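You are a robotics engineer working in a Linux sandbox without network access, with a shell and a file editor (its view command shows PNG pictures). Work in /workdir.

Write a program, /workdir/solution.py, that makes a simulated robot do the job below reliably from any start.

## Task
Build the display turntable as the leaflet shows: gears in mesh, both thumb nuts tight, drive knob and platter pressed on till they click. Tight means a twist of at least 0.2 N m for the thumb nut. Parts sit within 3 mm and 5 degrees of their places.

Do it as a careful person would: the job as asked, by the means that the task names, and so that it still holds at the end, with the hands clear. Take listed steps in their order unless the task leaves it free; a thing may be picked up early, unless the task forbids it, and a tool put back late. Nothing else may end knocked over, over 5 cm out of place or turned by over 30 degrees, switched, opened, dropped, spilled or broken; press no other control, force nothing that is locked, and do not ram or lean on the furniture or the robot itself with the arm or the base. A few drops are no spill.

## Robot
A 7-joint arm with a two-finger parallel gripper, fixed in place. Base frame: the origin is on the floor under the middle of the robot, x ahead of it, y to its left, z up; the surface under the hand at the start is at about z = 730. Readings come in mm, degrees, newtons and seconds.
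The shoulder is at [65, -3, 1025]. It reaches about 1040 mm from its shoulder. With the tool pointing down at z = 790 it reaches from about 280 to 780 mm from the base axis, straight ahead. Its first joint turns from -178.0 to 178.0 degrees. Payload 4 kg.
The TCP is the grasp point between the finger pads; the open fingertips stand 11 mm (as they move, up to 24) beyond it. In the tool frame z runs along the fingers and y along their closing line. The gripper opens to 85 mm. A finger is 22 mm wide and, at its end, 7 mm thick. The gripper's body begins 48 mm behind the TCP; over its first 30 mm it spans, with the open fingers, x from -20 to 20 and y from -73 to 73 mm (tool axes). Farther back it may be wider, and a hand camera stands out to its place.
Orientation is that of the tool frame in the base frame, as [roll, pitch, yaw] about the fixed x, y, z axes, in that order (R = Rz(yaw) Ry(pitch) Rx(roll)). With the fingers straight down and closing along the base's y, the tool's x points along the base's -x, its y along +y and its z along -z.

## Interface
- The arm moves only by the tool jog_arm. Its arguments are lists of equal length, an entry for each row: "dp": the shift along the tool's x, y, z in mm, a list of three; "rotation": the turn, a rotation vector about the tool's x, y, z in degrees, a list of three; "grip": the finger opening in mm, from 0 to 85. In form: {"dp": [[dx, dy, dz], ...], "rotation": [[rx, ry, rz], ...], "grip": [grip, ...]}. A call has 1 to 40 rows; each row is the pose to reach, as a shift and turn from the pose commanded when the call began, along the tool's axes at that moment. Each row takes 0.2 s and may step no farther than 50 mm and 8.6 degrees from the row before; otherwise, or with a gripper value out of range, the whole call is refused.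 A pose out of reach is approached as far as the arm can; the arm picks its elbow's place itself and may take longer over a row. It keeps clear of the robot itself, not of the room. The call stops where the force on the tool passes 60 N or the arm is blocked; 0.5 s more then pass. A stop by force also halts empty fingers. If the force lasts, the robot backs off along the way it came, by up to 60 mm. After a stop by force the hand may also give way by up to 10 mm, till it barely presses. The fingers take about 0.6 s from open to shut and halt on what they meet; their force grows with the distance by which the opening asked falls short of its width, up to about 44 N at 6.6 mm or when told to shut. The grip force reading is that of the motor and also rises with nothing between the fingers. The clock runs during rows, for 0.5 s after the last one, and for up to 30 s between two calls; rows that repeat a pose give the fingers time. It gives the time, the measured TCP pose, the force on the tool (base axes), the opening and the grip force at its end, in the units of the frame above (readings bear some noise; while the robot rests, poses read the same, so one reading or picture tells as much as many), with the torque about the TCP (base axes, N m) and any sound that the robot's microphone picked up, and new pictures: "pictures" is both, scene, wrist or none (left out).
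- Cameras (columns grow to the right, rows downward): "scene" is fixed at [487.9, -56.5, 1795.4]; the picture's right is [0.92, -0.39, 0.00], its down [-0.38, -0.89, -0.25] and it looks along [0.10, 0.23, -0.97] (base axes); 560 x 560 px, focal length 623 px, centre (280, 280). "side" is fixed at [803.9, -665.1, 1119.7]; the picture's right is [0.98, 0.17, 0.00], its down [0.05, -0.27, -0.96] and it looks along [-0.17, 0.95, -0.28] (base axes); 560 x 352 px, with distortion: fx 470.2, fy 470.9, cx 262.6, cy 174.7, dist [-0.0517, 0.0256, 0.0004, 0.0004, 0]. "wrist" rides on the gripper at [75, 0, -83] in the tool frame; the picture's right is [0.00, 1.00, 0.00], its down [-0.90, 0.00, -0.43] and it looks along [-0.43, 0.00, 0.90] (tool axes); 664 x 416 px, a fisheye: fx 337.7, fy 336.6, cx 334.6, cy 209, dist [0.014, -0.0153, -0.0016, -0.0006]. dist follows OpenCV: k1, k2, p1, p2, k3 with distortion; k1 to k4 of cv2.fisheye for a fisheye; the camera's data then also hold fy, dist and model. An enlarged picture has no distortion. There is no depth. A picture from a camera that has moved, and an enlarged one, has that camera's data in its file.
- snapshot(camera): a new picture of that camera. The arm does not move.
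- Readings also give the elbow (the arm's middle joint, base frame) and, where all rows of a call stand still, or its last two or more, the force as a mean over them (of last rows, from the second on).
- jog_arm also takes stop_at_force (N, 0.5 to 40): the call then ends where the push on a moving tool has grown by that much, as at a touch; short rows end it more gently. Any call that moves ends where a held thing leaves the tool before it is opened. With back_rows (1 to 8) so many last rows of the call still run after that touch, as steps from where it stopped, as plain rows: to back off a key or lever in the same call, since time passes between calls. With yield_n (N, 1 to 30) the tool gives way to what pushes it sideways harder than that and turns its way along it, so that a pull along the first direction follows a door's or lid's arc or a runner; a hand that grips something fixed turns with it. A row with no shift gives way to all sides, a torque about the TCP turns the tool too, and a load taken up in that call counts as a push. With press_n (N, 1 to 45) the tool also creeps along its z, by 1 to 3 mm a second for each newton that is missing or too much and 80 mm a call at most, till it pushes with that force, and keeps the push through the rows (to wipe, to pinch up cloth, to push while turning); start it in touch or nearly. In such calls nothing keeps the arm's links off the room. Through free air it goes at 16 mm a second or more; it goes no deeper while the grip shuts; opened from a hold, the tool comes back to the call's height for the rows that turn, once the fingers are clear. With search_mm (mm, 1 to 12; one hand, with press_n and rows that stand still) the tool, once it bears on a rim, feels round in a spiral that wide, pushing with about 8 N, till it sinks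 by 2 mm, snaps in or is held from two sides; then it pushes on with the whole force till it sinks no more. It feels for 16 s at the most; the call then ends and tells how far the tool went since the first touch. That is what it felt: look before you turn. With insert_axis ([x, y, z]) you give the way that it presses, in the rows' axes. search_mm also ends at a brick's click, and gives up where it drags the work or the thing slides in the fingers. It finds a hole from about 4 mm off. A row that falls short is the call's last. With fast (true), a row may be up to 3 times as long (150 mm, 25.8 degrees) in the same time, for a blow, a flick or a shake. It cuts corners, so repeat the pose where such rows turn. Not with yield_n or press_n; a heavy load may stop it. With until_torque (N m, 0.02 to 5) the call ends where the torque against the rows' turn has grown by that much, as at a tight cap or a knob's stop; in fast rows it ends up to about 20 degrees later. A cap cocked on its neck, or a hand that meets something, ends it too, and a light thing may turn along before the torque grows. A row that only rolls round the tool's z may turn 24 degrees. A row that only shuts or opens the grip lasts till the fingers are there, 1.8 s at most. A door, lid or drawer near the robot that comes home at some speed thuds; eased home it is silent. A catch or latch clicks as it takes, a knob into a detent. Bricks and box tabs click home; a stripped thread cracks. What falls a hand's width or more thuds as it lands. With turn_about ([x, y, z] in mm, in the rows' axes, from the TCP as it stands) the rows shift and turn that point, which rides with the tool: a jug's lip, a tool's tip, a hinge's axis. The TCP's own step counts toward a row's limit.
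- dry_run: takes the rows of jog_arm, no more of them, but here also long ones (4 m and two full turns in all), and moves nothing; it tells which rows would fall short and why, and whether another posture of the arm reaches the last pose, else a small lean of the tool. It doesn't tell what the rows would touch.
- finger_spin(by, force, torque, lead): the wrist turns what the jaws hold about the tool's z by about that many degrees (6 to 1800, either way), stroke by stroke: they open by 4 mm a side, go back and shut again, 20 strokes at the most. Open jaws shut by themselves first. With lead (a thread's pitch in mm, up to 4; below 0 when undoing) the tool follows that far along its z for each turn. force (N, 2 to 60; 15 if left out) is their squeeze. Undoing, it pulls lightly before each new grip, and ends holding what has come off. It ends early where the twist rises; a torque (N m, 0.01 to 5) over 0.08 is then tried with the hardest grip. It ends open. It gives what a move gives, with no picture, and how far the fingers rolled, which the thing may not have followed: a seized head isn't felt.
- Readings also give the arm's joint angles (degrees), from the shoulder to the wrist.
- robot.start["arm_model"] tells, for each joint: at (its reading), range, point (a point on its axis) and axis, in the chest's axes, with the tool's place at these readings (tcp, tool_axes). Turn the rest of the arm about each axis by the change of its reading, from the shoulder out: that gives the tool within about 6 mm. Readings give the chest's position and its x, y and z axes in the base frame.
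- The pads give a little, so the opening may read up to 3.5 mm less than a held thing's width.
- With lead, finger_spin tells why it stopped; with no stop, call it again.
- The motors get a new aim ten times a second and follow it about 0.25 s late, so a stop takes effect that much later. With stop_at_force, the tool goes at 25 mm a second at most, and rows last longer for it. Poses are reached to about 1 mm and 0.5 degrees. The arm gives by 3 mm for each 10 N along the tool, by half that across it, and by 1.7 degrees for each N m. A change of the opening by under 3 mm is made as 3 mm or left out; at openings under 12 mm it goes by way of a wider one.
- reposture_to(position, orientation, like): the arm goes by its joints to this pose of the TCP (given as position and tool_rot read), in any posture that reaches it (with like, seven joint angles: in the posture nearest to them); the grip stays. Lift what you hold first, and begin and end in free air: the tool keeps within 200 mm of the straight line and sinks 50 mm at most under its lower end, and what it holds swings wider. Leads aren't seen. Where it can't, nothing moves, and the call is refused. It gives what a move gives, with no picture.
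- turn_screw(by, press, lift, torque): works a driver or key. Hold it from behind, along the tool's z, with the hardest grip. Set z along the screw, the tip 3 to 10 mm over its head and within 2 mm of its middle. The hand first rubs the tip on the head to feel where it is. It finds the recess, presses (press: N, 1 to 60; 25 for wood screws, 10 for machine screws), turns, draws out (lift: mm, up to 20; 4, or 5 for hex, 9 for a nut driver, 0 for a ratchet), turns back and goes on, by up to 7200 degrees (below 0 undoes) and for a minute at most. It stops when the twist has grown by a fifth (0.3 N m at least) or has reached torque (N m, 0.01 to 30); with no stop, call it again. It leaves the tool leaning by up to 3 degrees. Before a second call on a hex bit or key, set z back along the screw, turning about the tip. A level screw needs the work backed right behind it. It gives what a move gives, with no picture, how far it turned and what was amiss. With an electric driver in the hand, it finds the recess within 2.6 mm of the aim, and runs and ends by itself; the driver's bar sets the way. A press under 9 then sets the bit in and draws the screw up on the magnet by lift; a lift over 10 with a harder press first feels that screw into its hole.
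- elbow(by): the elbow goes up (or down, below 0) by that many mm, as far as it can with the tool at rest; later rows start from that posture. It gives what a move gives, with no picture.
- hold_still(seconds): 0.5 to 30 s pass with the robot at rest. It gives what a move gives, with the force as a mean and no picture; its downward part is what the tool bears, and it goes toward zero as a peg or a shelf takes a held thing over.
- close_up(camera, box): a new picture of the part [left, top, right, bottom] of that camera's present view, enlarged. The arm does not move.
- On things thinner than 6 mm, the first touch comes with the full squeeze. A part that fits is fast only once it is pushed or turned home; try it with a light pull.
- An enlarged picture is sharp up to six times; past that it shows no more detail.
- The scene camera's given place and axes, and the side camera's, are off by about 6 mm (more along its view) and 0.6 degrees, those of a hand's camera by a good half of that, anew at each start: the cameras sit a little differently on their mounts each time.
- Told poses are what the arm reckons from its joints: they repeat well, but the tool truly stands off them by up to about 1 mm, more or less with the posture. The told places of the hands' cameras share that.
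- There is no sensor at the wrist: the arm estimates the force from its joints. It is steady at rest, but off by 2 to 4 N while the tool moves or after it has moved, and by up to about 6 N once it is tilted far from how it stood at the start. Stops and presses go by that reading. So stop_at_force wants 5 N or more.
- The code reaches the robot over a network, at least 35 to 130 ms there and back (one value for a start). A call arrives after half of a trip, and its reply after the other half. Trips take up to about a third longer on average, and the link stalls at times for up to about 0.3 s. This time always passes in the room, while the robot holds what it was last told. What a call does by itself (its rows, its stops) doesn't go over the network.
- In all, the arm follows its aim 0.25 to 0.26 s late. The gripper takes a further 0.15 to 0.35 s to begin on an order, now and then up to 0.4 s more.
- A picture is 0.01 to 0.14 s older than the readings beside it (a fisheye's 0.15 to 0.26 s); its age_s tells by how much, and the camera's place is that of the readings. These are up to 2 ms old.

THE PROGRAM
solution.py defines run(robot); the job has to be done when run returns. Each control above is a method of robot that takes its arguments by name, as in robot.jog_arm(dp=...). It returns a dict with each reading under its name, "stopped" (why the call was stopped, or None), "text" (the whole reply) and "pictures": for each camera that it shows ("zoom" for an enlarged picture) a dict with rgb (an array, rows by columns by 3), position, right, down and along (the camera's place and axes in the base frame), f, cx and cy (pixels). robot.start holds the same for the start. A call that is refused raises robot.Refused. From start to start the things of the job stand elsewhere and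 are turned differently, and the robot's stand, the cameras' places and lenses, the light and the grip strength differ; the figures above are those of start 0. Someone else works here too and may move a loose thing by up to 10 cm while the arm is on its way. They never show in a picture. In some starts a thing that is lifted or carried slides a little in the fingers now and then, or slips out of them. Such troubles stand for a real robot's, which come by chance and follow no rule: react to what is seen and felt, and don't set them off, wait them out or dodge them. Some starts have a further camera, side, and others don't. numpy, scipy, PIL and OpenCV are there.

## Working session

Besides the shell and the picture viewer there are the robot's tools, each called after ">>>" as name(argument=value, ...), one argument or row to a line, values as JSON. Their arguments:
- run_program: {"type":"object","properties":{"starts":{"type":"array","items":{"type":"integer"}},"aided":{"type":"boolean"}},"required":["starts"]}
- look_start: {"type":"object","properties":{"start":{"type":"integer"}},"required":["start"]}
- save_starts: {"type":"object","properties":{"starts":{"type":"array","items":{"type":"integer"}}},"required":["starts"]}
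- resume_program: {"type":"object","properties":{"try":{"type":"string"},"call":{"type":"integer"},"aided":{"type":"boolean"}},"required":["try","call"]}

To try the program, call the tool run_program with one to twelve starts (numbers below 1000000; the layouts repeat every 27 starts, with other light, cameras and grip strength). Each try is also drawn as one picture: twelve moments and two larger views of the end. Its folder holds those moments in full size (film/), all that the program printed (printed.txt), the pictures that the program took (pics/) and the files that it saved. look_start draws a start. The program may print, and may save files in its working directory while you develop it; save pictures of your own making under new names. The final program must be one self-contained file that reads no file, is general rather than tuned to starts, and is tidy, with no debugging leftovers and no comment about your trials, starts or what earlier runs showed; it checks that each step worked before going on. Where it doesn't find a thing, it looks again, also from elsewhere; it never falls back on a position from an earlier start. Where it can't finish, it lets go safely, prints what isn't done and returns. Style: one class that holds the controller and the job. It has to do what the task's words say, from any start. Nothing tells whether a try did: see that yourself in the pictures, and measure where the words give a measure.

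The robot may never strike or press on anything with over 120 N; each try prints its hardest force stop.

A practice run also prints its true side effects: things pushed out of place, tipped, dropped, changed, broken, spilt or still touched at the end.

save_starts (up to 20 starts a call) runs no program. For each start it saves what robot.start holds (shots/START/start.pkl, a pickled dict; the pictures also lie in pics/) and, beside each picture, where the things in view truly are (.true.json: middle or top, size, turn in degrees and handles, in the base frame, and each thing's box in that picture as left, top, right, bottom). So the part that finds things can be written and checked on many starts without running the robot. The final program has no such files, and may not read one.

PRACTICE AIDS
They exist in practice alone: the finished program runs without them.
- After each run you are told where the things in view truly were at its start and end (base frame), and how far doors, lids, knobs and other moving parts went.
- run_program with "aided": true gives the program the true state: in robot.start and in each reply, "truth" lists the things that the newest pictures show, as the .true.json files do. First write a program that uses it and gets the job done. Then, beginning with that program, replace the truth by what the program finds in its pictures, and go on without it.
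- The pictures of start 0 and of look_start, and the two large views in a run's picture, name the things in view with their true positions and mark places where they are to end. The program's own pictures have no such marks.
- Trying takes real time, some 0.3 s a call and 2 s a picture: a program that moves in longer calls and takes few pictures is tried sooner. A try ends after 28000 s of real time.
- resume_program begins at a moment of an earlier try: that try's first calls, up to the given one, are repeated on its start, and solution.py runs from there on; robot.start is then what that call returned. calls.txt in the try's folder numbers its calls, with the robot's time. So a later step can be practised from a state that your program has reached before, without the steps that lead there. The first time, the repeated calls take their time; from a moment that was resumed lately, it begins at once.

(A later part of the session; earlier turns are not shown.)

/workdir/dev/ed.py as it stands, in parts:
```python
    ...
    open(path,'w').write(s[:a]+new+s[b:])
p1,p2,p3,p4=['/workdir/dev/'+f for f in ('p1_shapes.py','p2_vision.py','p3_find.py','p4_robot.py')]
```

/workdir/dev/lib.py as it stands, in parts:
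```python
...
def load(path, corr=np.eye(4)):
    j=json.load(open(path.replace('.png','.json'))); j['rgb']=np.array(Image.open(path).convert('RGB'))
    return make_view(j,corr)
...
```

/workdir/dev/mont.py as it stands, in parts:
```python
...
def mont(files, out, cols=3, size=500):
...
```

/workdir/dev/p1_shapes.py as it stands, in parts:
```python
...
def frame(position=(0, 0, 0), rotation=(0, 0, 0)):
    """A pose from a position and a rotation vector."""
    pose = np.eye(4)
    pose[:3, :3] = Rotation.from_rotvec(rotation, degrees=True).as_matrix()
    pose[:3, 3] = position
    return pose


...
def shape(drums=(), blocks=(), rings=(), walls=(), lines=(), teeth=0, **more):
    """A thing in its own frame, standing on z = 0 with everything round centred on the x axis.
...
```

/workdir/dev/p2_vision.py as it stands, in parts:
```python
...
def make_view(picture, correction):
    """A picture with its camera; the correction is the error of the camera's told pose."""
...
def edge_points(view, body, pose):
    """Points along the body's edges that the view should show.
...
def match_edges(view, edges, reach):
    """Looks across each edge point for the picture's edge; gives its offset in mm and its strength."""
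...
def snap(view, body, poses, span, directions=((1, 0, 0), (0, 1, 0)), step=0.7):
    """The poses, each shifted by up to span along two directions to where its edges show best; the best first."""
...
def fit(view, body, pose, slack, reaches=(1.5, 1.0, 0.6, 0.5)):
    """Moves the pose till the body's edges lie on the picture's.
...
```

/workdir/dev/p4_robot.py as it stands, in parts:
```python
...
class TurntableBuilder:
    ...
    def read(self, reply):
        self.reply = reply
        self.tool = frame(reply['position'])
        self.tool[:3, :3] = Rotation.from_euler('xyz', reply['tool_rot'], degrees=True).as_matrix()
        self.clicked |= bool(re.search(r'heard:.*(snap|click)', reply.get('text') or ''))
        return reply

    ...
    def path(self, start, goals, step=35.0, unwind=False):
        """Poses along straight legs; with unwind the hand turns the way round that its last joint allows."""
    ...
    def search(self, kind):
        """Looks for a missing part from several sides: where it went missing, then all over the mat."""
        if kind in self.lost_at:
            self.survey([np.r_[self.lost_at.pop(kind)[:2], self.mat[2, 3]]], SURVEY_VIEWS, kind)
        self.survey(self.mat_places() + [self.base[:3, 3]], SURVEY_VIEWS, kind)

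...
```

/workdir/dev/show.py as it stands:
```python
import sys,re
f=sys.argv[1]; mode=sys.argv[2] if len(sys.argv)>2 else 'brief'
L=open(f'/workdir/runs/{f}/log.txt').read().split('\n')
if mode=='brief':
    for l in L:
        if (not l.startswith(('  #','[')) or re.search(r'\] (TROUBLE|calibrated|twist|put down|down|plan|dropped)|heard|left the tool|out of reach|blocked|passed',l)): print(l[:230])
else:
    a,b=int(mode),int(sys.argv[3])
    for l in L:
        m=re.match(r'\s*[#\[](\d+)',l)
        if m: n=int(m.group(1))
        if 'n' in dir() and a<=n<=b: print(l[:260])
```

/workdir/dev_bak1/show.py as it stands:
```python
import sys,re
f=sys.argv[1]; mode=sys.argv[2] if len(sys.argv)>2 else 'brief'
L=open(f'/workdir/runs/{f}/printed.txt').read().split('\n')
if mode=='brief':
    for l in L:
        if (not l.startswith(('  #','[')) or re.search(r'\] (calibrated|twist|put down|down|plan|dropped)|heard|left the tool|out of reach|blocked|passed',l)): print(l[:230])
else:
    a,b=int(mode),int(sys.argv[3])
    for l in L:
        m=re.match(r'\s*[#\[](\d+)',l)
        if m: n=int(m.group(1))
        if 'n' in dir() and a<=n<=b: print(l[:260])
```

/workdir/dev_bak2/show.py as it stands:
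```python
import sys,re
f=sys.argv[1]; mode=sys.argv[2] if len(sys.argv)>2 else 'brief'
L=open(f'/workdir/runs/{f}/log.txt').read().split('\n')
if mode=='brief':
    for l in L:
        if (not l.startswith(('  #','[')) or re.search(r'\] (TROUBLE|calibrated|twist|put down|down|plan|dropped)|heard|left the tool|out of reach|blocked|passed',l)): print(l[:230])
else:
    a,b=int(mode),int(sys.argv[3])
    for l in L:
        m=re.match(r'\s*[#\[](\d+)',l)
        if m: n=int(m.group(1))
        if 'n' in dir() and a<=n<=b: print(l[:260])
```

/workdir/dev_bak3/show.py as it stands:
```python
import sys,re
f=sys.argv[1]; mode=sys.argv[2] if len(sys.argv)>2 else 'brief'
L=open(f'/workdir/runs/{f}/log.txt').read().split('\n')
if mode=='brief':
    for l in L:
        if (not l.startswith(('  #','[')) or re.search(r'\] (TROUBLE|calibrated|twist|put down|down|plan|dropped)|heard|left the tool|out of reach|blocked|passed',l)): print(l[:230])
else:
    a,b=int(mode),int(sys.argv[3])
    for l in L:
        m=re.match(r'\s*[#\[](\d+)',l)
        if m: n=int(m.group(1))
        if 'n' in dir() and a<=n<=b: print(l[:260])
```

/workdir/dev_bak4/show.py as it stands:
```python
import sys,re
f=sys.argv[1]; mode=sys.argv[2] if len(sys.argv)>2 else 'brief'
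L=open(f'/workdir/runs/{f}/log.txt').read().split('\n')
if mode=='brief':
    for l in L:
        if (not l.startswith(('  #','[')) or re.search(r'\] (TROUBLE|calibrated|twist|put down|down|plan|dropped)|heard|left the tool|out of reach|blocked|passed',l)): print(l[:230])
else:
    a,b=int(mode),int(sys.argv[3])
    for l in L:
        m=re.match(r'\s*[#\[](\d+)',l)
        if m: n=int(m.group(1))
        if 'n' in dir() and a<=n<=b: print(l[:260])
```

View /workdir/runs/023_start3/film.png

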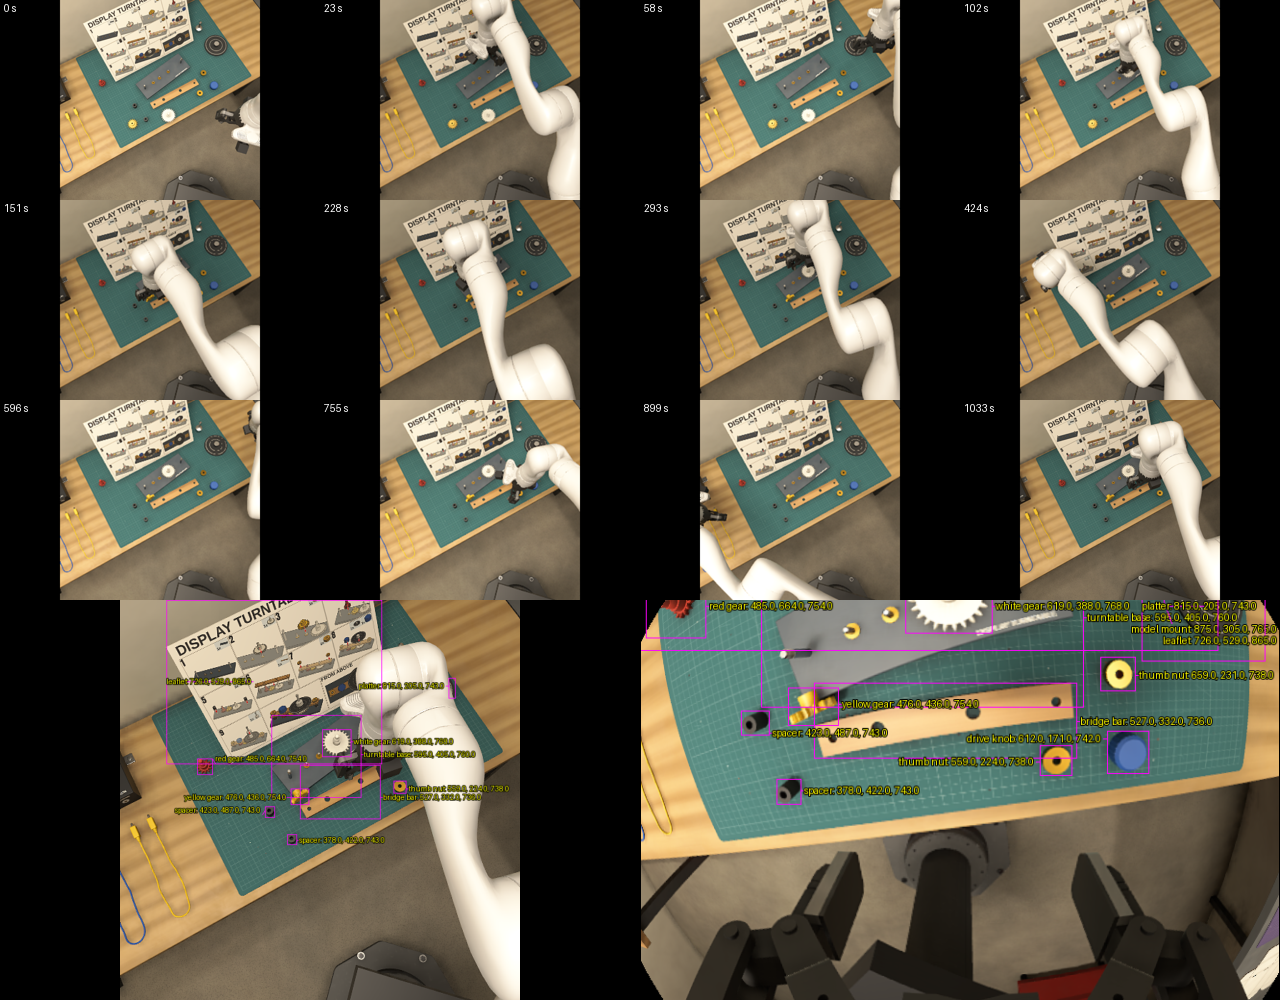

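```bash
cd /workdir; python3 dev/show.py 023_start1 258 303 | grep -v "^  #" | cut -c1-260; ls runs/023_start1/pics | sed -n '/^2[6-9]/p;/^30/p' | grep png | tr '\n' ' '
```

```text
[258] dropped thumb nut (567.66 286.47 816.84 | yaw -17.56 tip -15.85 -23.23) 29.66
[260] TROUBLE the thumb nut has slipped out of the fingers
[263] part thumb nut <(601.27 345.76 779.95 | yaw 133.72 tip 0.00 0.00) sup 0.20 n 111> 1.00 0.20
[265] part thumb nut <(602.01 346.60 779.99 | yaw 133.72 tip 0.00 0.00) sup 0.21 n 114> 1.00 0.21
[267] candidate thumb nut <(595.40 280.71 732.21 | yaw -45.00 tip 0.00 0.00) sup 0.98 n 113> 0.98
[268] part thumb nut <(595.06 280.22 743.78 | yaw -45.00 tip 1.03 1.44) sup 0.66 n 164> 1.00 0.66
[268]    truth {'centre': [595.0, 280.0, 738.0], 'size': [26.0, 26.0, 13.0], 'yaw': 100.0, 'tilt': 180, 'foot_top_z': [732.0, 745.0]} (array([594.9, 280.1, 737.3]), 178)
[268] plan thumb nut (595.06 280.22 743.78 | yaw -45.00 tip 1.03 1.44) (597.66 270.10 758.08 | yaw 100.99 tip 10.50 -43.16) -128 13.61 42
[270] part thumb nut <(594.45 281.08 745.65 | yaw -44.71 tip -1.86 7.03) sup 0.50 n 172> 1.00 0.50
[270]    truth {'centre': [595.0, 280.0, 738.0], 'size': [26.0, 26.0, 13.0], 'yaw': 100.0, 'tilt': 180, 'foot_top_z': [732.0, 745.0]} None
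[271] candidate thumb nut <(594.78 279.37 732.13 | yaw -45.00 tip 0.00 0.00) sup 0.74 n 117> 0.74
[272] part thumb nut <(594.68 280.28 744.79 | yaw -45.00 tip 0.00 0.00) sup 0.59 n 170> 1.00 0.59
[272]    truth {'centre': [595.0, 280.0, 738.0], 'size': [26.0, 26.0, 13.0], 'yaw': 100.0, 'tilt': 180, 'foot_top_z': [732.0, 745.0]} None
[275] candidate thumb nut <(594.53 280.44 731.68 | yaw -45.11 tip 5.25 1.66) sup 0.86 n 114> 0.86
[276] part thumb nut <(594.12 279.65 727.33 | yaw -45.14 tip 3.38 1.90) sup 0.74 n 116> 1.00 0.74
[276]    truth {'centre': [595.0, 280.0, 738.0], 'size': [26.0, 26.0, 13.0], 'yaw': 100.0, 'tilt': 180, 'foot_top_z': [732.0, 745.0]} (array([594.5, 279.9, 733.8]), 4)
[276] plan thumb nut (594.12 279.65 727.33 | yaw -45.14 tip 3.38 1.90) (596.04 280.73 759.71 | yaw -47.41 tip 3.38 1.90) 0 8.76 42
[278] part thumb nut <(593.94 279.86 727.44 | yaw -45.14 tip 3.38 1.90) sup 0.74 n 117> 1.00 0.74
[278]    truth {'centre': [595.0, 280.0, 738.0], 'size': [26.0, 26.0, 13.0], 'yaw': 100.0, 'tilt': 180, 'foot_top_z': [732.0, 745.0]} (array([594.3, 280.1, 733.9]), 4)
[286] held thumb nut <(594.59 280.46 808.81 | yaw -45.12 tip 0.44 0.05) sup 0.77 n 102> (-0.93 -0.84 31.90 | yaw -17.29 tip -0.56 -3.29) (-0.44 0.02 32.35 | yaw -17.31 tip -0.28 0.18)
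[288] held thumb nut <(560.26 304.84 809.56 | yaw 61.19 tip -0.46 -0.01) sup 0.78 n 99> (-1.04 -0.49 31.86 | yaw -17.29 tip -0.56 -3.29) (-0.93 -0.84 31.90 | yaw -17.29 tip -0.56 -3.29)
[289] base <(528.49 417.88 732.23 | yaw 133.71 tip 0.00 0.00) sup 0.69 n 234>
[292] held thumb nut <(599.57 343.62 795.54 | yaw 60.69 tip 0.18 0.05) sup 0.81 n 98> (-1.25 -0.58 31.77 | yaw -17.29 tip -0.56 -3.29) (-1.04 -0.49 31.86 | yaw -17.29 tip -0.56 -3.29)
[292] hover (-102.80 -0.07 63.31 | yaw -73.02 tip -0.09 -0.16)
[294] down (-102.51 -0.01 49.21 | yaw -73.02 tip -0.09 -0.26)
[299] part thumb nut <(599.59 343.37 772.07 | yaw 133.71 tip 0.56 0.21) sup 0.95 n 82> 1.00 0.95
[299]    truth {'centre': [600.0, 343.0, 782.0], 'size': [26.0, 26.0, 13.0], 'yaw': -159.0, 'tilt': 180, 'foot_top_z': [776.0, 789.0]} (array([599.7, 343.4, 778.6]), 1)
261_zoom.png 268_zoom.png 270_zoom.png 271_wrist.png 277_zoom.png 279_zoom.png 280_zoom.png 283_zoom.png 292_zoom.png 294_zoom.png 295_wrist.png 300_zoom.png 307_zoom.png 309_zoom.png 
```

```bash
cd /workdir; python3 dev/show.py 023_start5 | grep -n -A42 "dropped model" | cut -c1-220
```

```text
56:[419] dropped model mount (665.99 218.42 817.26 | yaw -76.37 tip -16.41 3.39) 17.15
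57-[421] TROUBLE the model mount has slipped out of the fingers
58-[436] plan model mount (701.21 208.82 752.18 | yaw -39.44 tip -54.00 13.82) (712.11 206.03 763.14 | yaw -14.35 tip 3.29 -0.84) 100 14.14 48
59-[449] plan model mount (701.11 208.47 751.95 | yaw 164.81 tip -54.08 13.77) (711.96 205.71 762.96 | yaw -14.28 tip 2.99 -0.76) 100 14.46 48
60-[463] plan model mount (701.19 208.71 752.16 | yaw -83.93 tip -54.09 13.73) (712.04 205.96 763.18 | yaw -14.24 tip 2.99 -0.76) 100 14.36 48
61-[476] plan model mount (701.13 208.70 752.28 | yaw -13.02 tip -54.04 13.78) (712.02 205.93 763.26 | yaw -14.30 tip 3.17 -0.81) 100 14.36 48
62-[491] plan model mount (701.08 208.77 752.24 | yaw 164.83 tip -54.04 13.76) (711.96 206.00 763.21 | yaw -14.28 tip 3.16 -0.81) 100 14.33 48
63-[504] plan model mount (701.09 208.86 752.30 | yaw 164.83 tip -54.02 13.78) (711.99 206.08 763.26 | yaw -14.31 tip 3.25 -0.83) 100 14.26 48
64-[517] plan model mount (701.32 208.87 752.68 | yaw 164.83 tip -54.01 13.80) (712.21 206.08 763.64 | yaw -14.34 tip 3.24 -0.83) 100 14.29 48
65-  #518 elbow by=300 -> [695.9, 234.6, 837.5] F[-2.5, -1.8, -0.4] Tz0.18 w48.4 q[32, 59, 22, 51, -10, 67, -61] t1534.9 ['out of reach, approached as far as the arm can: row 1']
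66-[532] plan model mount (701.35 208.88 751.94 | yaw 164.81 tip -54.08 13.77) (712.20 206.12 762.95 | yaw -14.29 tip 3.01 -0.77) 100 14.04 48
67-[535] TROUBLE the model mount does not come to sit square in the fingers
68-[550] plan model mount (701.13 208.76 752.52 | yaw 164.82 tip -54.05 13.79) (712.00 205.98 763.51 | yaw -14.31 tip 3.12 -0.79) 100 14.47 48
69-[563] plan model mount (701.29 208.65 752.40 | yaw 164.82 tip -54.03 13.80) (712.17 205.87 763.38 | yaw -14.33 tip 3.16 -0.81) 100 14.35 48
70-[576] plan model mount (701.29 208.80 752.48 | yaw -13.04 tip -54.02 13.81) (712.18 206.02 763.44 | yaw -14.35 tip 3.22 -0.82) 100 14.26 48
71-[589] plan model mount (701.14 208.89 752.33 | yaw -83.62 tip -54.00 13.82) (712.03 206.10 763.28 | yaw -14.35 tip 3.26 -0.84) 100 14.22 48
72-  #590 elbow by=300 -> [696.3, 235.6, 837.2] F[-0.7, 0.6, -1.4] Tz-0.05 w48.4 q[32, 59, 21, 51, -10, 68, -62] t1835.1 ['out of reach, approached as far as the arm can: row 1']
73-[603] plan model mount (701.12 208.72 751.78 | yaw -13.12 tip -54.08 13.79) (711.96 205.96 762.80 | yaw -14.30 tip 2.96 -0.76) 100 14.23 48
74-[616] plan model mount (700.94 208.79 752.37 | yaw 164.83 tip -54.01 13.80) (711.84 206.01 763.32 | yaw -14.33 tip 3.26 -0.83) 100 14.42 48
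75-[629] plan model mount (701.26 208.65 752.16 | yaw -83.60 tip -54.00 13.81) (712.16 205.86 763.12 | yaw -14.34 tip 3.28 -0.84) 100 14.21 48
76-[642] plan model mount (701.09 208.72 751.80 | yaw 164.81 tip -54.09 13.80) (711.92 205.96 762.82 | yaw -14.31 tip 2.93 -0.75) 100 14.27 48
77-[645] TROUBLE the model mount does not come to sit square in the fingers
78-[660] plan model mount (701.11 208.94 752.47 | yaw 164.83 tip -54.03 13.78) (712.00 206.16 763.44 | yaw -14.31 tip 3.21 -0.82) 100 14.30 48
79-  #661 elbow by=300 -> [695.9, 235.2, 837.8] F[-0.2, -0.6, -0.9] Tz-0.04 w48.4 q[32, 59, 20, 51, -9, 67, -62] t2121.4 ['out of reach, approached as far as the arm can: row 1']
80-[674] plan model mount (701.16 208.54 752.04 | yaw -12.91 tip -54.04 13.76) (712.04 205.77 763.01 | yaw -14.28 tip 3.16 -0.80) 100 14.34 48
81-[688] plan model mount (701.32 208.84 752.07 | yaw -13.03 tip -54.02 13.81) (712.20 206.05 763.05 | yaw -14.34 tip 3.19 -0.82) 100 14.06 48
82-[701] plan model mount (701.44 208.75 752.05 | yaw 164.82 tip -54.05 13.78) (712.31 205.98 763.04 | yaw -14.30 tip 3.09 -0.79) 100 14.06 48
83-[715] plan model mount (701.24 208.79 752.04 | yaw -13.00 tip -54.06 13.75) (712.12 206.02 763.03 | yaw -14.27 tip 3.11 -0.79) 100 14.16 48
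84-[728] plan model mount (700.99 208.78 752.38 | yaw 164.83 tip -53.99 13.80) (711.91 205.99 763.31 | yaw -14.33 tip 3.36 -0.86) 100 14.36 48
85-  #729 elbow by=300 -> [696.1, 235.2, 838.1] F[-0.7, 2.1, -1.7] Tz-0.01 w48.4 q[32, 59, 22, 51, -10, 68, -62] t2400.9 ['out of reach, approached as far as the arm can: row 1']
86-[742] plan model mount (701.18 208.89 752.50 | yaw 164.83 tip -54.02 13.78) (712.08 206.11 763.46 | yaw -14.31 tip 3.25 -0.83) 100 14.28 48
87-[756] plan model mount (701.25 208.88 752.37 | yaw 164.83 tip -54.01 13.82) (712.15 206.09 763.33 | yaw -14.35 tip 3.25 -0.83) 100 14.18 48
88-[759] TROUBLE the model mount does not come to sit square in the fingers
89-[774] plan model mount (701.33 208.69 752.25 | yaw 164.82 tip -54.03 13.81) (712.21 205.91 763.23 | yaw -14.34 tip 3.16 -0.81) 100 14.24 48
90-[787] plan model mount (701.31 208.79 752.16 | yaw 164.77 tip -54.04 13.82) (712.18 206.00 763.14 | yaw -14.35 tip 3.12 -0.80) 100 14.16 48
91-[800] plan model mount (701.16 208.78 752.22 | yaw 164.82 tip -54.03 13.79) (712.05 206.00 763.19 | yaw -14.32 tip 3.19 -0.81) 100 14.26 48
92-  #801 elbow by=300 -> [696.3, 234.7, 838.1] F[-0.4, 1.2, -1.2] Tz-0.05 w48.4 q[32, 59, 20, 52, -9, 67, -62] t2692.9 ['out of reach, approached as far as the arm can: row 1']
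93-[814] plan model mount (701.30 208.82 752.02 | yaw 164.81 tip -54.07 13.77) (712.16 206.05 763.02 | yaw -14.29 tip 3.02 -0.77) 100 14.13 48
94-[829] plan model mount (701.25 208.96 752.38 | yaw 164.83 tip -54.02 13.79) (712.14 206.18 763.35 | yaw -14.32 tip 3.22 -0.82) 100 14.15 48
95-[843] plan model mount (701.28 208.92 752.37 | yaw 164.82 tip -54.06 13.78) (712.15 206.15 763.36 | yaw -14.31 tip 3.09 -0.79) 100 14.21 48
96-[856] plan model mount (701.50 208.72 752.40 | yaw 164.83 tip -54.02 13.77) (712.39 205.94 763.36 | yaw -14.30 tip 3.24 -0.83) 100 14.14 48
97-[869] plan model mount (701.22 208.78 752.39 | yaw 164.82 tip -54.04 13.79) (712.10 206.00 763.37 | yaw -14.31 tip 3.15 -0.80) 100 14.31 48
98-  #870 elbow by=300 -> [696.0, 235.3, 837.9] F[-1.3, -1.8, 0.2] Tz0.13 w48.4 q[33, 59, 22, 51, -11, 68, -61] t2969.0 ['out of reach, approached as far as the arm can: row 1']
```

```bash
cd /workdir; python3 dev/show.py 023_start5 436 449 | cut -c1-260; ls runs/023_start1/pics | grep png | tr '\n' ' ' | cut -c1-2000; ls runs/023_start1; head -3 runs/023_start1/calls.txt | cut -c1-200
```

```text
[436] part model mount <(701.21 208.82 752.18 | yaw -39.44 tip -54.00 13.82) sup 0.79 n 183> 1.00 0.79
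[436]    truth {'centre': [732.0, 201.0, 744.0], 'size': [32.0, 32.0, 66.0], 'yaw': 89.0, 'tilt': 103, 'foot_top_z': [715.0, 774.0]} (array([732.3, 200.9, 744.5]), 103)
[436] plan model mount (701.21 208.82 752.18 | yaw -39.44 tip -54.00 13.82) (712.11 206.03 763.14 | yaw -14.35 tip 3.29 -0.84) 100 14.14 48
  #437 jog_arm dp=10 grip=48.00 -> [711.8, 205.9, 844.3] F[0.7, 0.6, 0.1] Tz0.1 w48.4 q[18, 66, 6, 31, -7, 86, -29] t1175.6 
[438] part model mount <(701.25 208.96 751.92 | yaw -39.95 tip -54.03 13.96) sup 0.83 n 175> 0.33 0.00
[438]    truth {'centre': [732.0, 201.0, 744.0], 'size': [32.0, 32.0, 66.0], 'yaw': 89.0, 'tilt': 103, 'foot_top_z': [715.0, 774.0]} None
  #440 jog_arm dp=9 grip=48.00 -> [686.4, 203.9, 912.8] F[0.6, -0.7, -1.9] Tz0.1 w48.4 q[18, 55, 1, 42, 0, 82, 0] t1178.7 
[442] part model mount <(700.89 208.68 749.35 | yaw 164.70 tip -54.39 13.72) sup 0.75 n 186> 1.00 0.75
[442]    truth {'centre': [732.0, 201.0, 744.0], 'size': [32.0, 32.0, 66.0], 'yaw': 89.0, 'tilt': 103, 'foot_top_z': [715.0, 774.0]} (array([732.2, 200.8, 742.6]), 102)
[443] part model mount <(606.60 360.12 768.22 | yaw -142.39 tip -8.78 19.04) sup 0.48 n 191> 0.38 0.00
[444] part model mount <(669.80 334.23 742.66 | yaw -69.64 tip -40.95 -40.03) sup 0.72 n 124> 1.00 0.72
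[445] part model mount <(598.01 390.23 769.46 | yaw -137.16 tip -37.82 42.69) sup 0.43 n 166> 0.71 0.43
  #446 jog_arm dp=13 grip=48.00 -> [720.3, 151.9, 837.9] F[-1.4, 0.5, -0.3] Tz0.02 w48.4 q[3, 60, -16, 50, 5, 67, 64] t1217.6 
[447] part model mount <(700.96 208.14 743.77 | yaw 164.18 tip -55.15 12.82) sup 0.62 n 183> 1.00 0.62
[447]    truth {'centre': [732.0, 201.0, 744.0], 'size': [32.0, 32.0, 66.0], 'yaw': 89.0, 'tilt': 103, 'foot_top_z': [715.0, 774.0]} None
  #448 jog_arm dp=23 grip=48.00 -> [695.3, 235.3, 837.5] F[0.1, -0.1, 0.0] Tz0.0 w48.4 q[32, 59, 20, 52, -8, 67, -62] t1229.2 
[449] part model mount <(701.11 208.47 751.95 | yaw 164.81 tip -54.08 13.77) sup 0.81 n 183> 1.00 0.81
[449]    truth {'centre': [732.0, 201.0, 744.0], 'size': [32.0, 32.0, 66.0], 'yaw': 89.0, 'tilt': 103, 'foot_top_z': [715.0, 774.0]} (array([732.3, 200.5, 744.5]), 103)
[449] plan model mount (701.11 208.47 751.95 | yaw 164.81 tip -54.08 13.77) (711.96 205.71 762.96 | yaw -14.28 tip 2.99 -0.76) 100 14.46 48
000_scene.png 000_side.png 000_wrist.png 001_scene.png 002_scene.png 003_zoom.png 006_zoom.png 009_zoom.png 011_zoom.png 014_zoom.png 017_zoom.png 021_zoom.png 023_zoom.png 026_wrist.png 028_wrist.png 029_zoom.png 030_zoom.png 031_zoom.png 033_zoom.png 035_wrist.png 036_zoom.png 038_zoom.png 041_wrist.png 042_zoom.png 043_zoom.png 044_zoom.png 047_wrist.png 048_zoom.png 051_wrist.png 052_zoom.png 054_zoom.png 055_wrist.png 062_zoom.png 064_zoom.png 065_zoom.png 069_zoom.png 078_zoom.png 080_zoom.png 081_wrist.png 088_zoom.png 096_zoom.png 097_wrist.png 103_zoom.png 106_zoom.png 107_zoom.png 110_zoom.png 118_zoom.png 121_zoom.png 122_wrist.png 128_zoom.png 130_zoom.png 131_zoom.png 135_zoom.png 143_zoom.png 145_zoom.png 146_wrist.png 152_zoom.png 159_zoom.png 161_zoom.png 163_wrist.png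 165_zoom.png 166_zoom.png 167_zoom.png 168_zoom.png 170_zoom.png 172_zoom.png 175_zoom.png 177_wrist.png 178_zoom.png 180_zoom.png 181_zoom.png 182_zoom.png 185_zoom.png 187_zoom.png 190_zoom.png 192_zoom.png 194_wrist.png 195_zoom.png 196_zoom.png 198_zoom.png 199_zoom.png 200_zoom.png 203_zoom.png 205_zoom.png 208_zoom.png 210_zoom.png 211_wrist.png 217_zoom.png 225_zoom.png 226_wrist.png 232_zoom.png 234_zoom.png 235_zoom.png 238_zoom.png 246_zoom.png 248_zoom.png 249_wrist.png 254_zoom.png 256_zoom.png 257_zoom.png 261_zoom.png 268_zoom.png 270_zoom.png 271_wrist.png 277_zoom.png 279_zoom.png 280_zoom.png 283_zoom.png 292_zoom.png 294_zoom.png 295_wrist.png 300_zoom.png 307_zoom.png 309_zoom.png 311_wrist.png 312_zoom.png 314_zoom.png 315_wrist.png 316_zoom.png 319_wrist.png 320_zoom.png 322_zoom.png 323_wrist.png 331_zoom.png 333_zoom.png 334_zoom.png 337_zoom.png 344_zoom.png 391_zoom.png 437_zoom.png 480_zoom.png 524_zoom.png 567_zoom.png 
calls.txt
film
film.png
log.txt
pics
printed.txt
solution.py
1 0.1 s snapshot
2 0.7 s snapshot
3 2.5 s close_up
```

```bash
cd /workdir; cat dev/mont.py; cd runs/023_start1/pics; python3 /workdir/dev/mont.py /tmp/m.png 4 300 270_zoom.png 277_zoom.png 279_zoom.png 280_zoom.png 283_zoom.png 292_zoom.png 294_zoom.png 300_zoom.png; cd ../../023_start5; ls pics | grep png | awk -F_ '$1>430 && $1<480' | tr '\n' ' '; sed -n '430,450p' calls.txt; cat pics/000_wrist.json | head -c 900
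```

```text
import sys, glob, numpy as np
from PIL import Image, ImageDraw
def mont(files, out, cols=3, size=500):
    ims=[]
    for f in files:
        im=Image.open(f).convert('RGB'); s=size/max(im.size); im=im.resize((int(im.size[0]*s),int(im.size[1]*s)),Image.LANCZOS)
        ImageDraw.Draw(im).text((3,3),f.split('/')[-1],fill=(255,0,255)); ims.append(im)
    h=max(i.size[1] for i in ims); rows=(len(ims)+cols-1)//cols
    M=Image.new('RGB',(size*cols,h*rows))
    for k,im in enumerate(ims): M.paste(im,((k%cols)*size,(k//cols)*h))
    M.save(out)
if __name__=='__main__':
    mont(sys.argv[4:], sys.argv[1], int(sys.argv[2]), int(sys.argv[3]))
432_zoom.png 446_zoom.png 448_zoom.png 449_wrist.png 454_zoom.png 462_zoom.png 463_wrist.png 464_zoom.png 469_zoom.png 475_zoom.png 477_zoom.png 479_wrist.png 430 1131.0 s close_up
431 1137.5 s close_up
432 1144.0 s close_up
433 1154.0 s jog_arm
434 1154.0 s close_up
435 1166.3 s jog_arm
436 1166.3 s close_up
437 1175.6 s jog_arm
438 1175.6 s close_up
439 1175.8 s snapshot
440 1178.7 s jog_arm
441 1178.7 s snapshot
442 1188.8 s close_up
443 1195.4 s close_up
444 1201.9 s close_up
445 1208.3 s close_up
446 1217.6 s jog_arm
447 1217.6 s close_up
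448 1229.2 s jog_arm
449 1229.3 s close_up
450 1238.4 s jog_arm
{"position": [361.1, 55.4, 1146.9], "right": [0.0032, 1.0, 0.0004], "down": [0.9029, -0.0031, 0.4298], "along": [0.4298, -0.001, -0.9029], "f": 337.7, "cx": 334.6, "cy": 209.0, "fy": 336.6, "dist": [0.014, -0.0153, -0.0016, -0.0006], "model": "fisheye", "age_s": 0.18}
```

View /tmp/m.png

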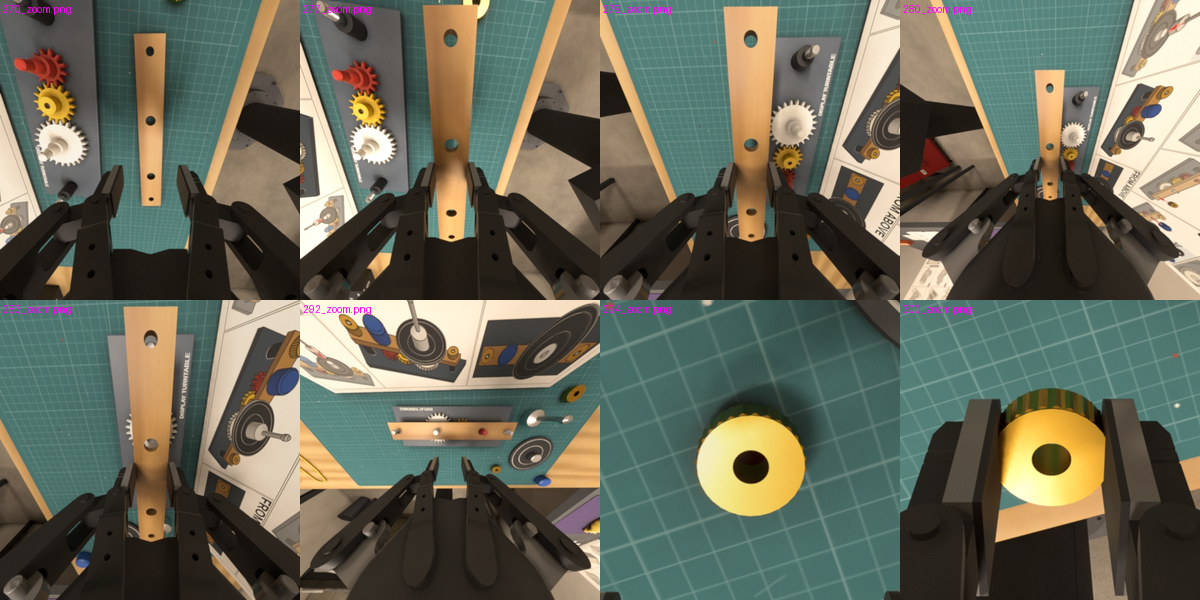

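```bash
cd /workdir; cat > dev/pic.py <<'EOF'
"""pic.py RUN cols size call call ... -> /tmp/m.png"""
import sys,glob,os,json,numpy as np
from PIL import Image
def mapping(run):
    d=f'/workdir/runs/{run}'
    calls=[int(l.split()[0]) for l in open(d+'/calls.txt') if l.split()[-1] in('snapshot','close_up')]
    files=sorted((f for f in glob.glob(d+'/pics/*.png') if not os.path.basename(f).startswith('000')),key=lambda f:int(os.path.basename(f).split('_')[0]))
    return dict(zip(calls,files)),len(calls),len(files)
def picture(run,call):
    f=mapping(run)[0][call]; p=json.load(open(f[:-4]+'.json')); p['rgb']=np.array(Image.open(f).convert('RGB')); return p
if __name__=='__main__':
    from mont import mont
    m,a,b=mapping(sys.argv[1]); print(a,b)
    mont([m[int(c)] for c in sys.argv[4:]],'/tmp/m.png',int(sys.argv[2]),int(sys.argv[3]))
EOF
python3 dev/pic.py 023_start1 4 300 268 270 272 276 278 286 292 299; cp /tmp/m.png /tmp/m1.png;  python3 dev/pic.py 023_start5 4 300 436 438 442 447;
```

```text
130 130
599 599
```

View /tmp/m1.png

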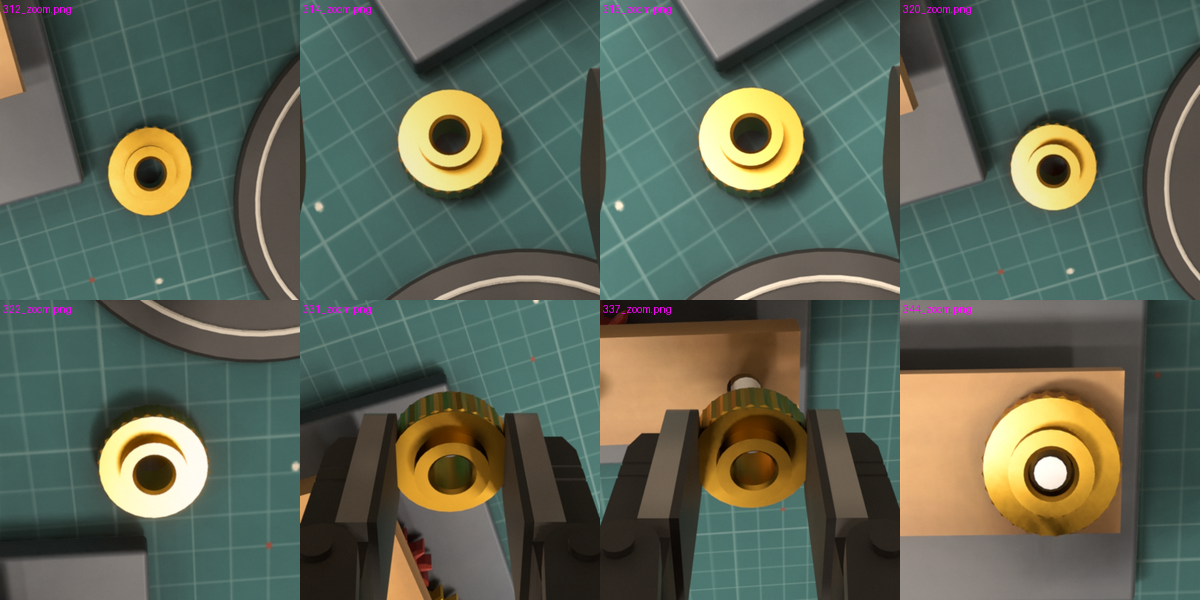

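View /tmp/m.png

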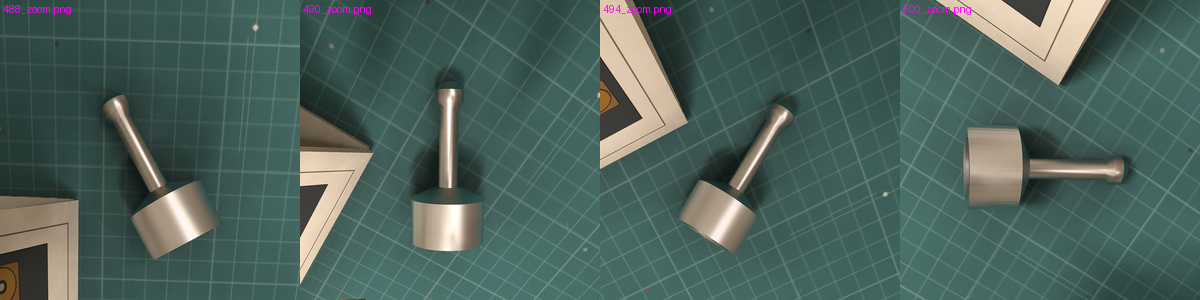

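```bash
cd /workdir; python3 dev/show.py 023_start3 78 130 | cut -c1-200 | grep -v "^  #.*jog_arm dp=[0-9]* grip=85"
```

```text
[79] part yellow gear <(448.19 432.94 765.09 | yaw 44.45 tip -39.97 40.29) sup 0.66 n 146> 0.29 0.00
[79]    truth {'centre': [476.0, 436.0, 754.0], 'size': [45.0, 45.0, 20.0], 'yaw': 144.0, 'tilt': 90, 'foot_top_z': [723.0, 785.0]} None
[80] part yellow gear <(469.04 395.95 777.57 | yaw -86.37 tip -39.41 -39.41) sup 0.55 n 126> 0.92 0.55
[80]    truth {'centre': [476.0, 436.0, 754.0], 'size': [45.0, 45.0, 20.0], 'yaw': 144.0, 'tilt': 90, 'foot_top_z': [723.0, 785.0]} None
[81] part yellow gear <(524.36 308.80 759.00 | yaw -134.55 tip -38.10 -38.07) sup 0.62 n 96> 0.00 0.00
[82] part yellow gear <(495.58 369.55 778.26 | yaw -86.89 tip -39.44 -39.34) sup 0.54 n 127> 0.71 0.54
[85] part yellow gear <(454.32 399.67 756.73 | yaw 50.46 tip 40.18 -40.24) sup 0.71 n 126> 0.50 0.71
[85]    truth {'centre': [476.0, 436.0, 754.0], 'size': [45.0, 45.0, 20.0], 'yaw': 144.0, 'tilt': 90, 'foot_top_z': [723.0, 785.0]} (array([447.3, 406.7, 755.5]), 97)
[86] part yellow gear <(468.91 415.21 761.00 | yaw 129.37 tip -40.43 -40.36) sup 0.68 n 145> 0.00 0.00
[86]    truth {'centre': [476.0, 436.0, 754.0], 'size': [45.0, 45.0, 20.0], 'yaw': 144.0, 'tilt': 90, 'foot_top_z': [723.0, 785.0]} None
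[87] part yellow gear <(616.05 479.70 790.44 | yaw -155.41 tip 35.61 20.16) sup 0.61 n 145> 0.00 0.00
[88] part yellow gear <(523.43 314.79 747.40 | yaw -66.20 tip -39.55 -39.44) sup 0.64 n 129> 0.62 0.64
[90] part yellow gear <(444.18 415.36 723.68 | yaw 45.06 tip 40.50 -40.53) sup 1.00 n 76> 0.00 0.00
[90]    truth {'centre': [476.0, 436.0, 754.0], 'size': [45.0, 45.0, 20.0], 'yaw': 144.0, 'tilt': 90, 'foot_top_z': [723.0, 785.0]} None
[92] part yellow gear <(463.29 405.58 744.32 | yaw 45.37 tip -40.30 40.45) sup 0.64 n 119> 0.33 0.00
[92]    truth {'centre': [476.0, 436.0, 754.0], 'size': [45.0, 45.0, 20.0], 'yaw': 144.0, 'tilt': 90, 'foot_top_z': [723.0, 785.0]} None
[95] part yellow gear <(464.04 405.46 741.48 | yaw 32.34 tip -38.67 39.04) sup 0.63 n 111> 0.29 0.00
[95]    truth {'centre': [476.0, 436.0, 754.0], 'size': [45.0, 45.0, 20.0], 'yaw': 144.0, 'tilt': 90, 'foot_top_z': [723.0, 785.0]} None
[96] part yellow gear <(481.58 359.62 759.64 | yaw -134.33 tip -39.84 -39.74) sup 0.56 n 146> 1.00 0.56
[97] part yellow gear <(534.80 303.42 749.12 | yaw -91.65 tip -39.82 -39.76) sup 0.57 n 145> 0.67 0.57
[98] part yellow gear <(477.88 358.85 743.63 | yaw -63.14 tip -39.82 -39.76) sup 0.61 n 133> 0.54 0.61
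[101] part yellow gear <(452.22 410.55 771.53 | yaw 50.28 tip 37.39 -37.46) sup 0.59 n 126> 0.67 0.59
[101]    truth {'centre': [476.0, 436.0, 754.0], 'size': [45.0, 45.0, 20.0], 'yaw': 144.0, 'tilt': 90, 'foot_top_z': [723.0, 785.0]} None
[102] part yellow gear <(462.54 445.21 812.58 | yaw -77.75 tip -39.31 -39.17) sup 0.66 n 145> 0.75 0.66
[102]    truth {'centre': [476.0, 436.0, 754.0], 'size': [45.0, 45.0, 20.0], 'yaw': 144.0, 'tilt': 90, 'foot_top_z': [723.0, 785.0]} None
[103] part yellow gear <(585.24 406.65 781.75 | yaw -175.44 tip 14.27 -40.21) sup 0.51 n 73> 0.33 0.00
[104] part yellow gear <(460.08 423.09 777.13 | yaw 129.70 tip -39.32 -39.16) sup 0.81 n 96> 1.00 0.81
[104]    truth {'centre': [476.0, 436.0, 754.0], 'size': [45.0, 45.0, 20.0], 'yaw': 144.0, 'tilt': 90, 'foot_top_z': [723.0, 785.0]} (array([466.9, 429.9, 774.6]), 104)
[106] part yellow gear <(470.17 427.41 757.50 | yaw 144.56 tip -33.60 -46.38) sup 0.92 n 146> 1.00 0.92
[106]    truth {'centre': [476.0, 436.0, 754.0], 'size': [45.0, 45.0, 20.0], 'yaw': 144.0, 'tilt': 90, 'foot_top_z': [723.0, 785.0]} (array([476. , 435.5, 757.2]), 91)
[108] part yellow gear <(470.77 426.95 758.56 | yaw 144.89 tip -33.44 -46.49) sup 0.93 n 145> 1.00 0.93
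[108]    truth {'centre': [476.0, 436.0, 754.0], 'size': [45.0, 45.0, 20.0], 'yaw': 144.0, 'tilt': 90, 'foot_top_z': [723.0, 785.0]} (array([476.6, 435.1, 758.2]), 92)
[111] part yellow gear <(467.38 322.21 795.92 | yaw 19.60 tip -28.27 -28.16) sup 0.71 n 145> 1.00 0.71
[112] part yellow gear <(429.50 286.58 717.38 | yaw -149.28 tip -29.16 -29.07) sup 0.81 n 97> 0.00 0.00
[113] part yellow gear <(584.72 267.63 757.78 | yaw -99.60 tip -33.48 -33.38) sup 0.54 n 145> 1.00 0.54
[114] part yellow gear <(470.86 427.60 754.50 | yaw 144.75 tip -33.58 -46.42) sup 0.91 n 127> 1.00 0.91
[114]    truth {'centre': [476.0, 436.0, 754.0], 'size': [45.0, 45.0, 20.0], 'yaw': 144.0, 'tilt': 90, 'foot_top_z': [723.0, 785.0]} (array([476.7, 435.7, 754.4]), 90)
[116] part yellow gear <(457.03 344.60 825.98 | yaw 45.54 tip -40.45 40.55) sup 0.97 n 96> 0.00 0.00
[118] part yellow gear <(472.17 329.81 828.00 | yaw 45.64 tip -40.42 40.57) sup 0.97 n 96> 0.00 0.00
[120] part yellow gear <(469.48 427.44 763.67 | yaw 143.72 tip -33.99 -45.85) sup 0.73 n 145> 1.00 0.73
[120]    truth {'centre': [476.0, 436.0, 754.0], 'size': [45.0, 45.0, 20.0], 'yaw': 144.0, 'tilt': 90, 'foot_top_z': [723.0, 785.0]} (array([475.4, 435.4, 762.8]), 95)
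[122] part yellow gear <(470.48 426.75 763.97 | yaw 145.40 tip -32.62 -46.81) sup 0.68 n 146> 1.00 0.68
[122]    truth {'centre': [476.0, 436.0, 754.0], 'size': [45.0, 45.0, 20.0], 'yaw': 144.0, 'tilt': 90, 'foot_top_z': [723.0, 785.0]} (array([476.2, 434.9, 763.1]), 95)
[125] part yellow gear <(561.93 320.51 753.75 | yaw 137.59 tip -40.55 -40.44) sup 0.58 n 145> 0.79 0.58
[126] part yellow gear <(606.67 275.13 738.97 | yaw -42.39 tip -40.53 -40.47) sup 0.66 n 130> 0.46 0.66
[127] part yellow gear <(606.53 275.31 739.39 | yaw 134.87 tip -40.54 -40.46) sup 0.67 n 130> 0.46 0.67
[128] part yellow gear <(453.88 400.78 771.30 | yaw -120.06 tip -34.98 35.36) sup 0.61 n 145> 0.67 0.61
[128]    truth {'centre': [476.0, 436.0, 754.0], 'size': [45.0, 45.0, 20.0], 'yaw': 144.0, 'tilt': 90, 'foot_top_z': [723.0, 785.0]} None
[130] part yellow gear <(606.99 275.03 739.83 | yaw -45.06 tip 40.55 40.47) sup 0.66 n 123> 0.46 0.66
```

```bash
cd /workdir; python3 - <<'EOF'
import glob,re
seen=set()
for f in sorted(glob.glob('runs/*/log.txt')):
    L=open(f).read().split('\n')
    for i,l in enumerate(L):
        if 'slipped out' in l:
            if any('dropped' in x for x in L[max(0,i-5):i]): continue
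            prev=[x for x in L[:i] if x.startswith('  #')]
            j=max(k for k,x in enumerate(prev) if re.search(r'dp=3 grip=0.00',x))
            g=re.search(r'-> (\[.*?\]).* t([\d.]+)',prev[j]); s=re.search(r'-> (\[.*?\]).* t([\d.]+)',prev[-1])
            print(f.split('/')[1],l.split('the ')[1].split(' has')[0],g.group(1),s.group(1),'calls',len(prev)-1-j,'dt %.1f'%(float(s.group(2))-float(g.group(2))))
EOF
```

```text
013_start5 thumb nut [796.3, 78.5, 761.2] [656.4, 189.7, 781.4] calls 3 dt 8.4
015_start3 platter [660.0, 189.7, 765.1] [659.7, 189.6, 808.4] calls 1 dt 1.6
015_start4 yellow gear [376.5, 497.2, 765.9] [377.1, 497.4, 814.7] calls 1 dt 1.4
015_start4 thumb nut [575.3, -154.9, 758.5] [575.7, -154.1, 833.7] calls 1 dt 1.8
017_start8 model mount [743.1, 267.0, 761.4] [662.4, 193.5, 777.8] calls 3 dt 8.0
018_start16 spacer [310.7, 376.2, 760.2] [310.6, 376.1, 840.1] calls 1 dt 1.8
018_start16 bridge bar [604.3, 335.5, 822.3] [608.1, 339.8, 807.3] calls 1 dt 3.0
018_start16 thumb nut [611.0, 96.9, 759.0] [610.4, 97.6, 839.3] calls 1 dt 1.9
018_start19 thumb nut [471.4, 485.9, 803.1] [473.4, 435.4, 872.3] calls 3 dt 8.9
023_start3 yellow gear [344.9, 472.4, 766.8] [472.2, 409.4, 846.2] calls 2 dt 4.6
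023_start5 thumb nut [655.1, 190.1, 758.7] [655.1, 190.4, 790.5] calls 1 dt 1.4
```

```bash
cd /workdir; grep calibrated runs/023_start1/log.txt; cat > /tmp/t.py <<'EOF'
import sys; sys.path.insert(0,'/workdir/dev')
import numpy as np
exec(''.join(open(f'/workdir/dev/{f}.py').read() for f in ('p1_shapes','p2_vision','p3_find')))
from pic import picture
import re
m=re.search(r'calibrated \((\S+) (\S+) (\S+) .*?\) (\[.*?\])',open('/workdir/runs/023_start1/log.txt').read())
corr=frame([float(m.group(i)) for i in (1,2,3)],eval(m.group(4)))
for call in (270,272,276,278):
    v=make_view(picture('023_start1',call),corr)
    body=shape(drums=[(0,13,4,13)],rings=[(0,13,4),(0,13,13)],walls=[(0,13,4,13)])
    pose=frame((595,280,745),(180,0,0))
    pose=snap(v,body,[pose],3)[0]; s=fit(v,body,pose,(3,3,0.3,0,0,0)); pose=s.pose
    out=[]
    for rs in (np.arange(6.5,9,0.1),np.arange(3.8,5.6,0.05)):
        best=[]
        for r in rs:
            for z in np.arange(-2,3,0.25):
                b=shape(drums=[(0,13,4,13)],rings=[(0,r,z)]); e=edge_points(v,b,pose); o,st=match_edges(v,e,0.3)
                best.append((float(np.mean(np.sqrt(st)*np.exp(-(o/0.12)**2))),round(float(r),2),float(z)))
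        out.append(sorted(best)[::-1][:3])
    print(call,np.round(pose[:3,3],1),round(s.support,2),[[tuple(round(x,2) for x in b) for b in o] for o in out])
EOF
python3 /tmp/t.py; python3 dev/pic.py 023_start1 2 500 278 286
```

```text
[18] calibrated (0.24 3.10 2.18 | yaw 0.25 tip -0.17 -0.10) [0.1, -0.17, 0.25] (528.71 417.89 732.23 | yaw 133.63 tip 0.00 0.00) 0.19
270 [594.7 280.2 745.1] 0.88 [[(3.47, 8.0, 0.25), (3.23, 8.0, 0.0), (3.15, 7.9, 0.75)], [(7.77, 5.15, 0.0), (7.56, 5.1, 0.0), (6.86, 5.15, -0.25)]]
272 [594.7 280.2 745.1] 0.87 [[(3.7, 8.0, 0.25), (3.27, 8.0, 0.0), (3.26, 7.9, 0.75)], [(8.44, 5.1, 0.0), (7.89, 5.15, 0.0), (7.42, 5.1, -0.25)]]
276 [595.1 280.2 745.1] 0.91 [[(3.65, 8.0, 0.25), (3.6, 8.0, 0.0), (3.2, 7.9, 0.75)], [(8.0, 5.1, 0.0), (7.63, 5.1, -0.25), (7.09, 5.15, 0.0)]]
278 [594.9 280.1 745.2] 0.9 [[(3.67, 8.0, 0.25), (3.55, 7.9, 0.5), (3.47, 8.0, 0.0)], [(8.59, 5.1, 0.0), (8.33, 5.15, 0.0), (7.23, 5.1, -0.25)]]
130 130
```

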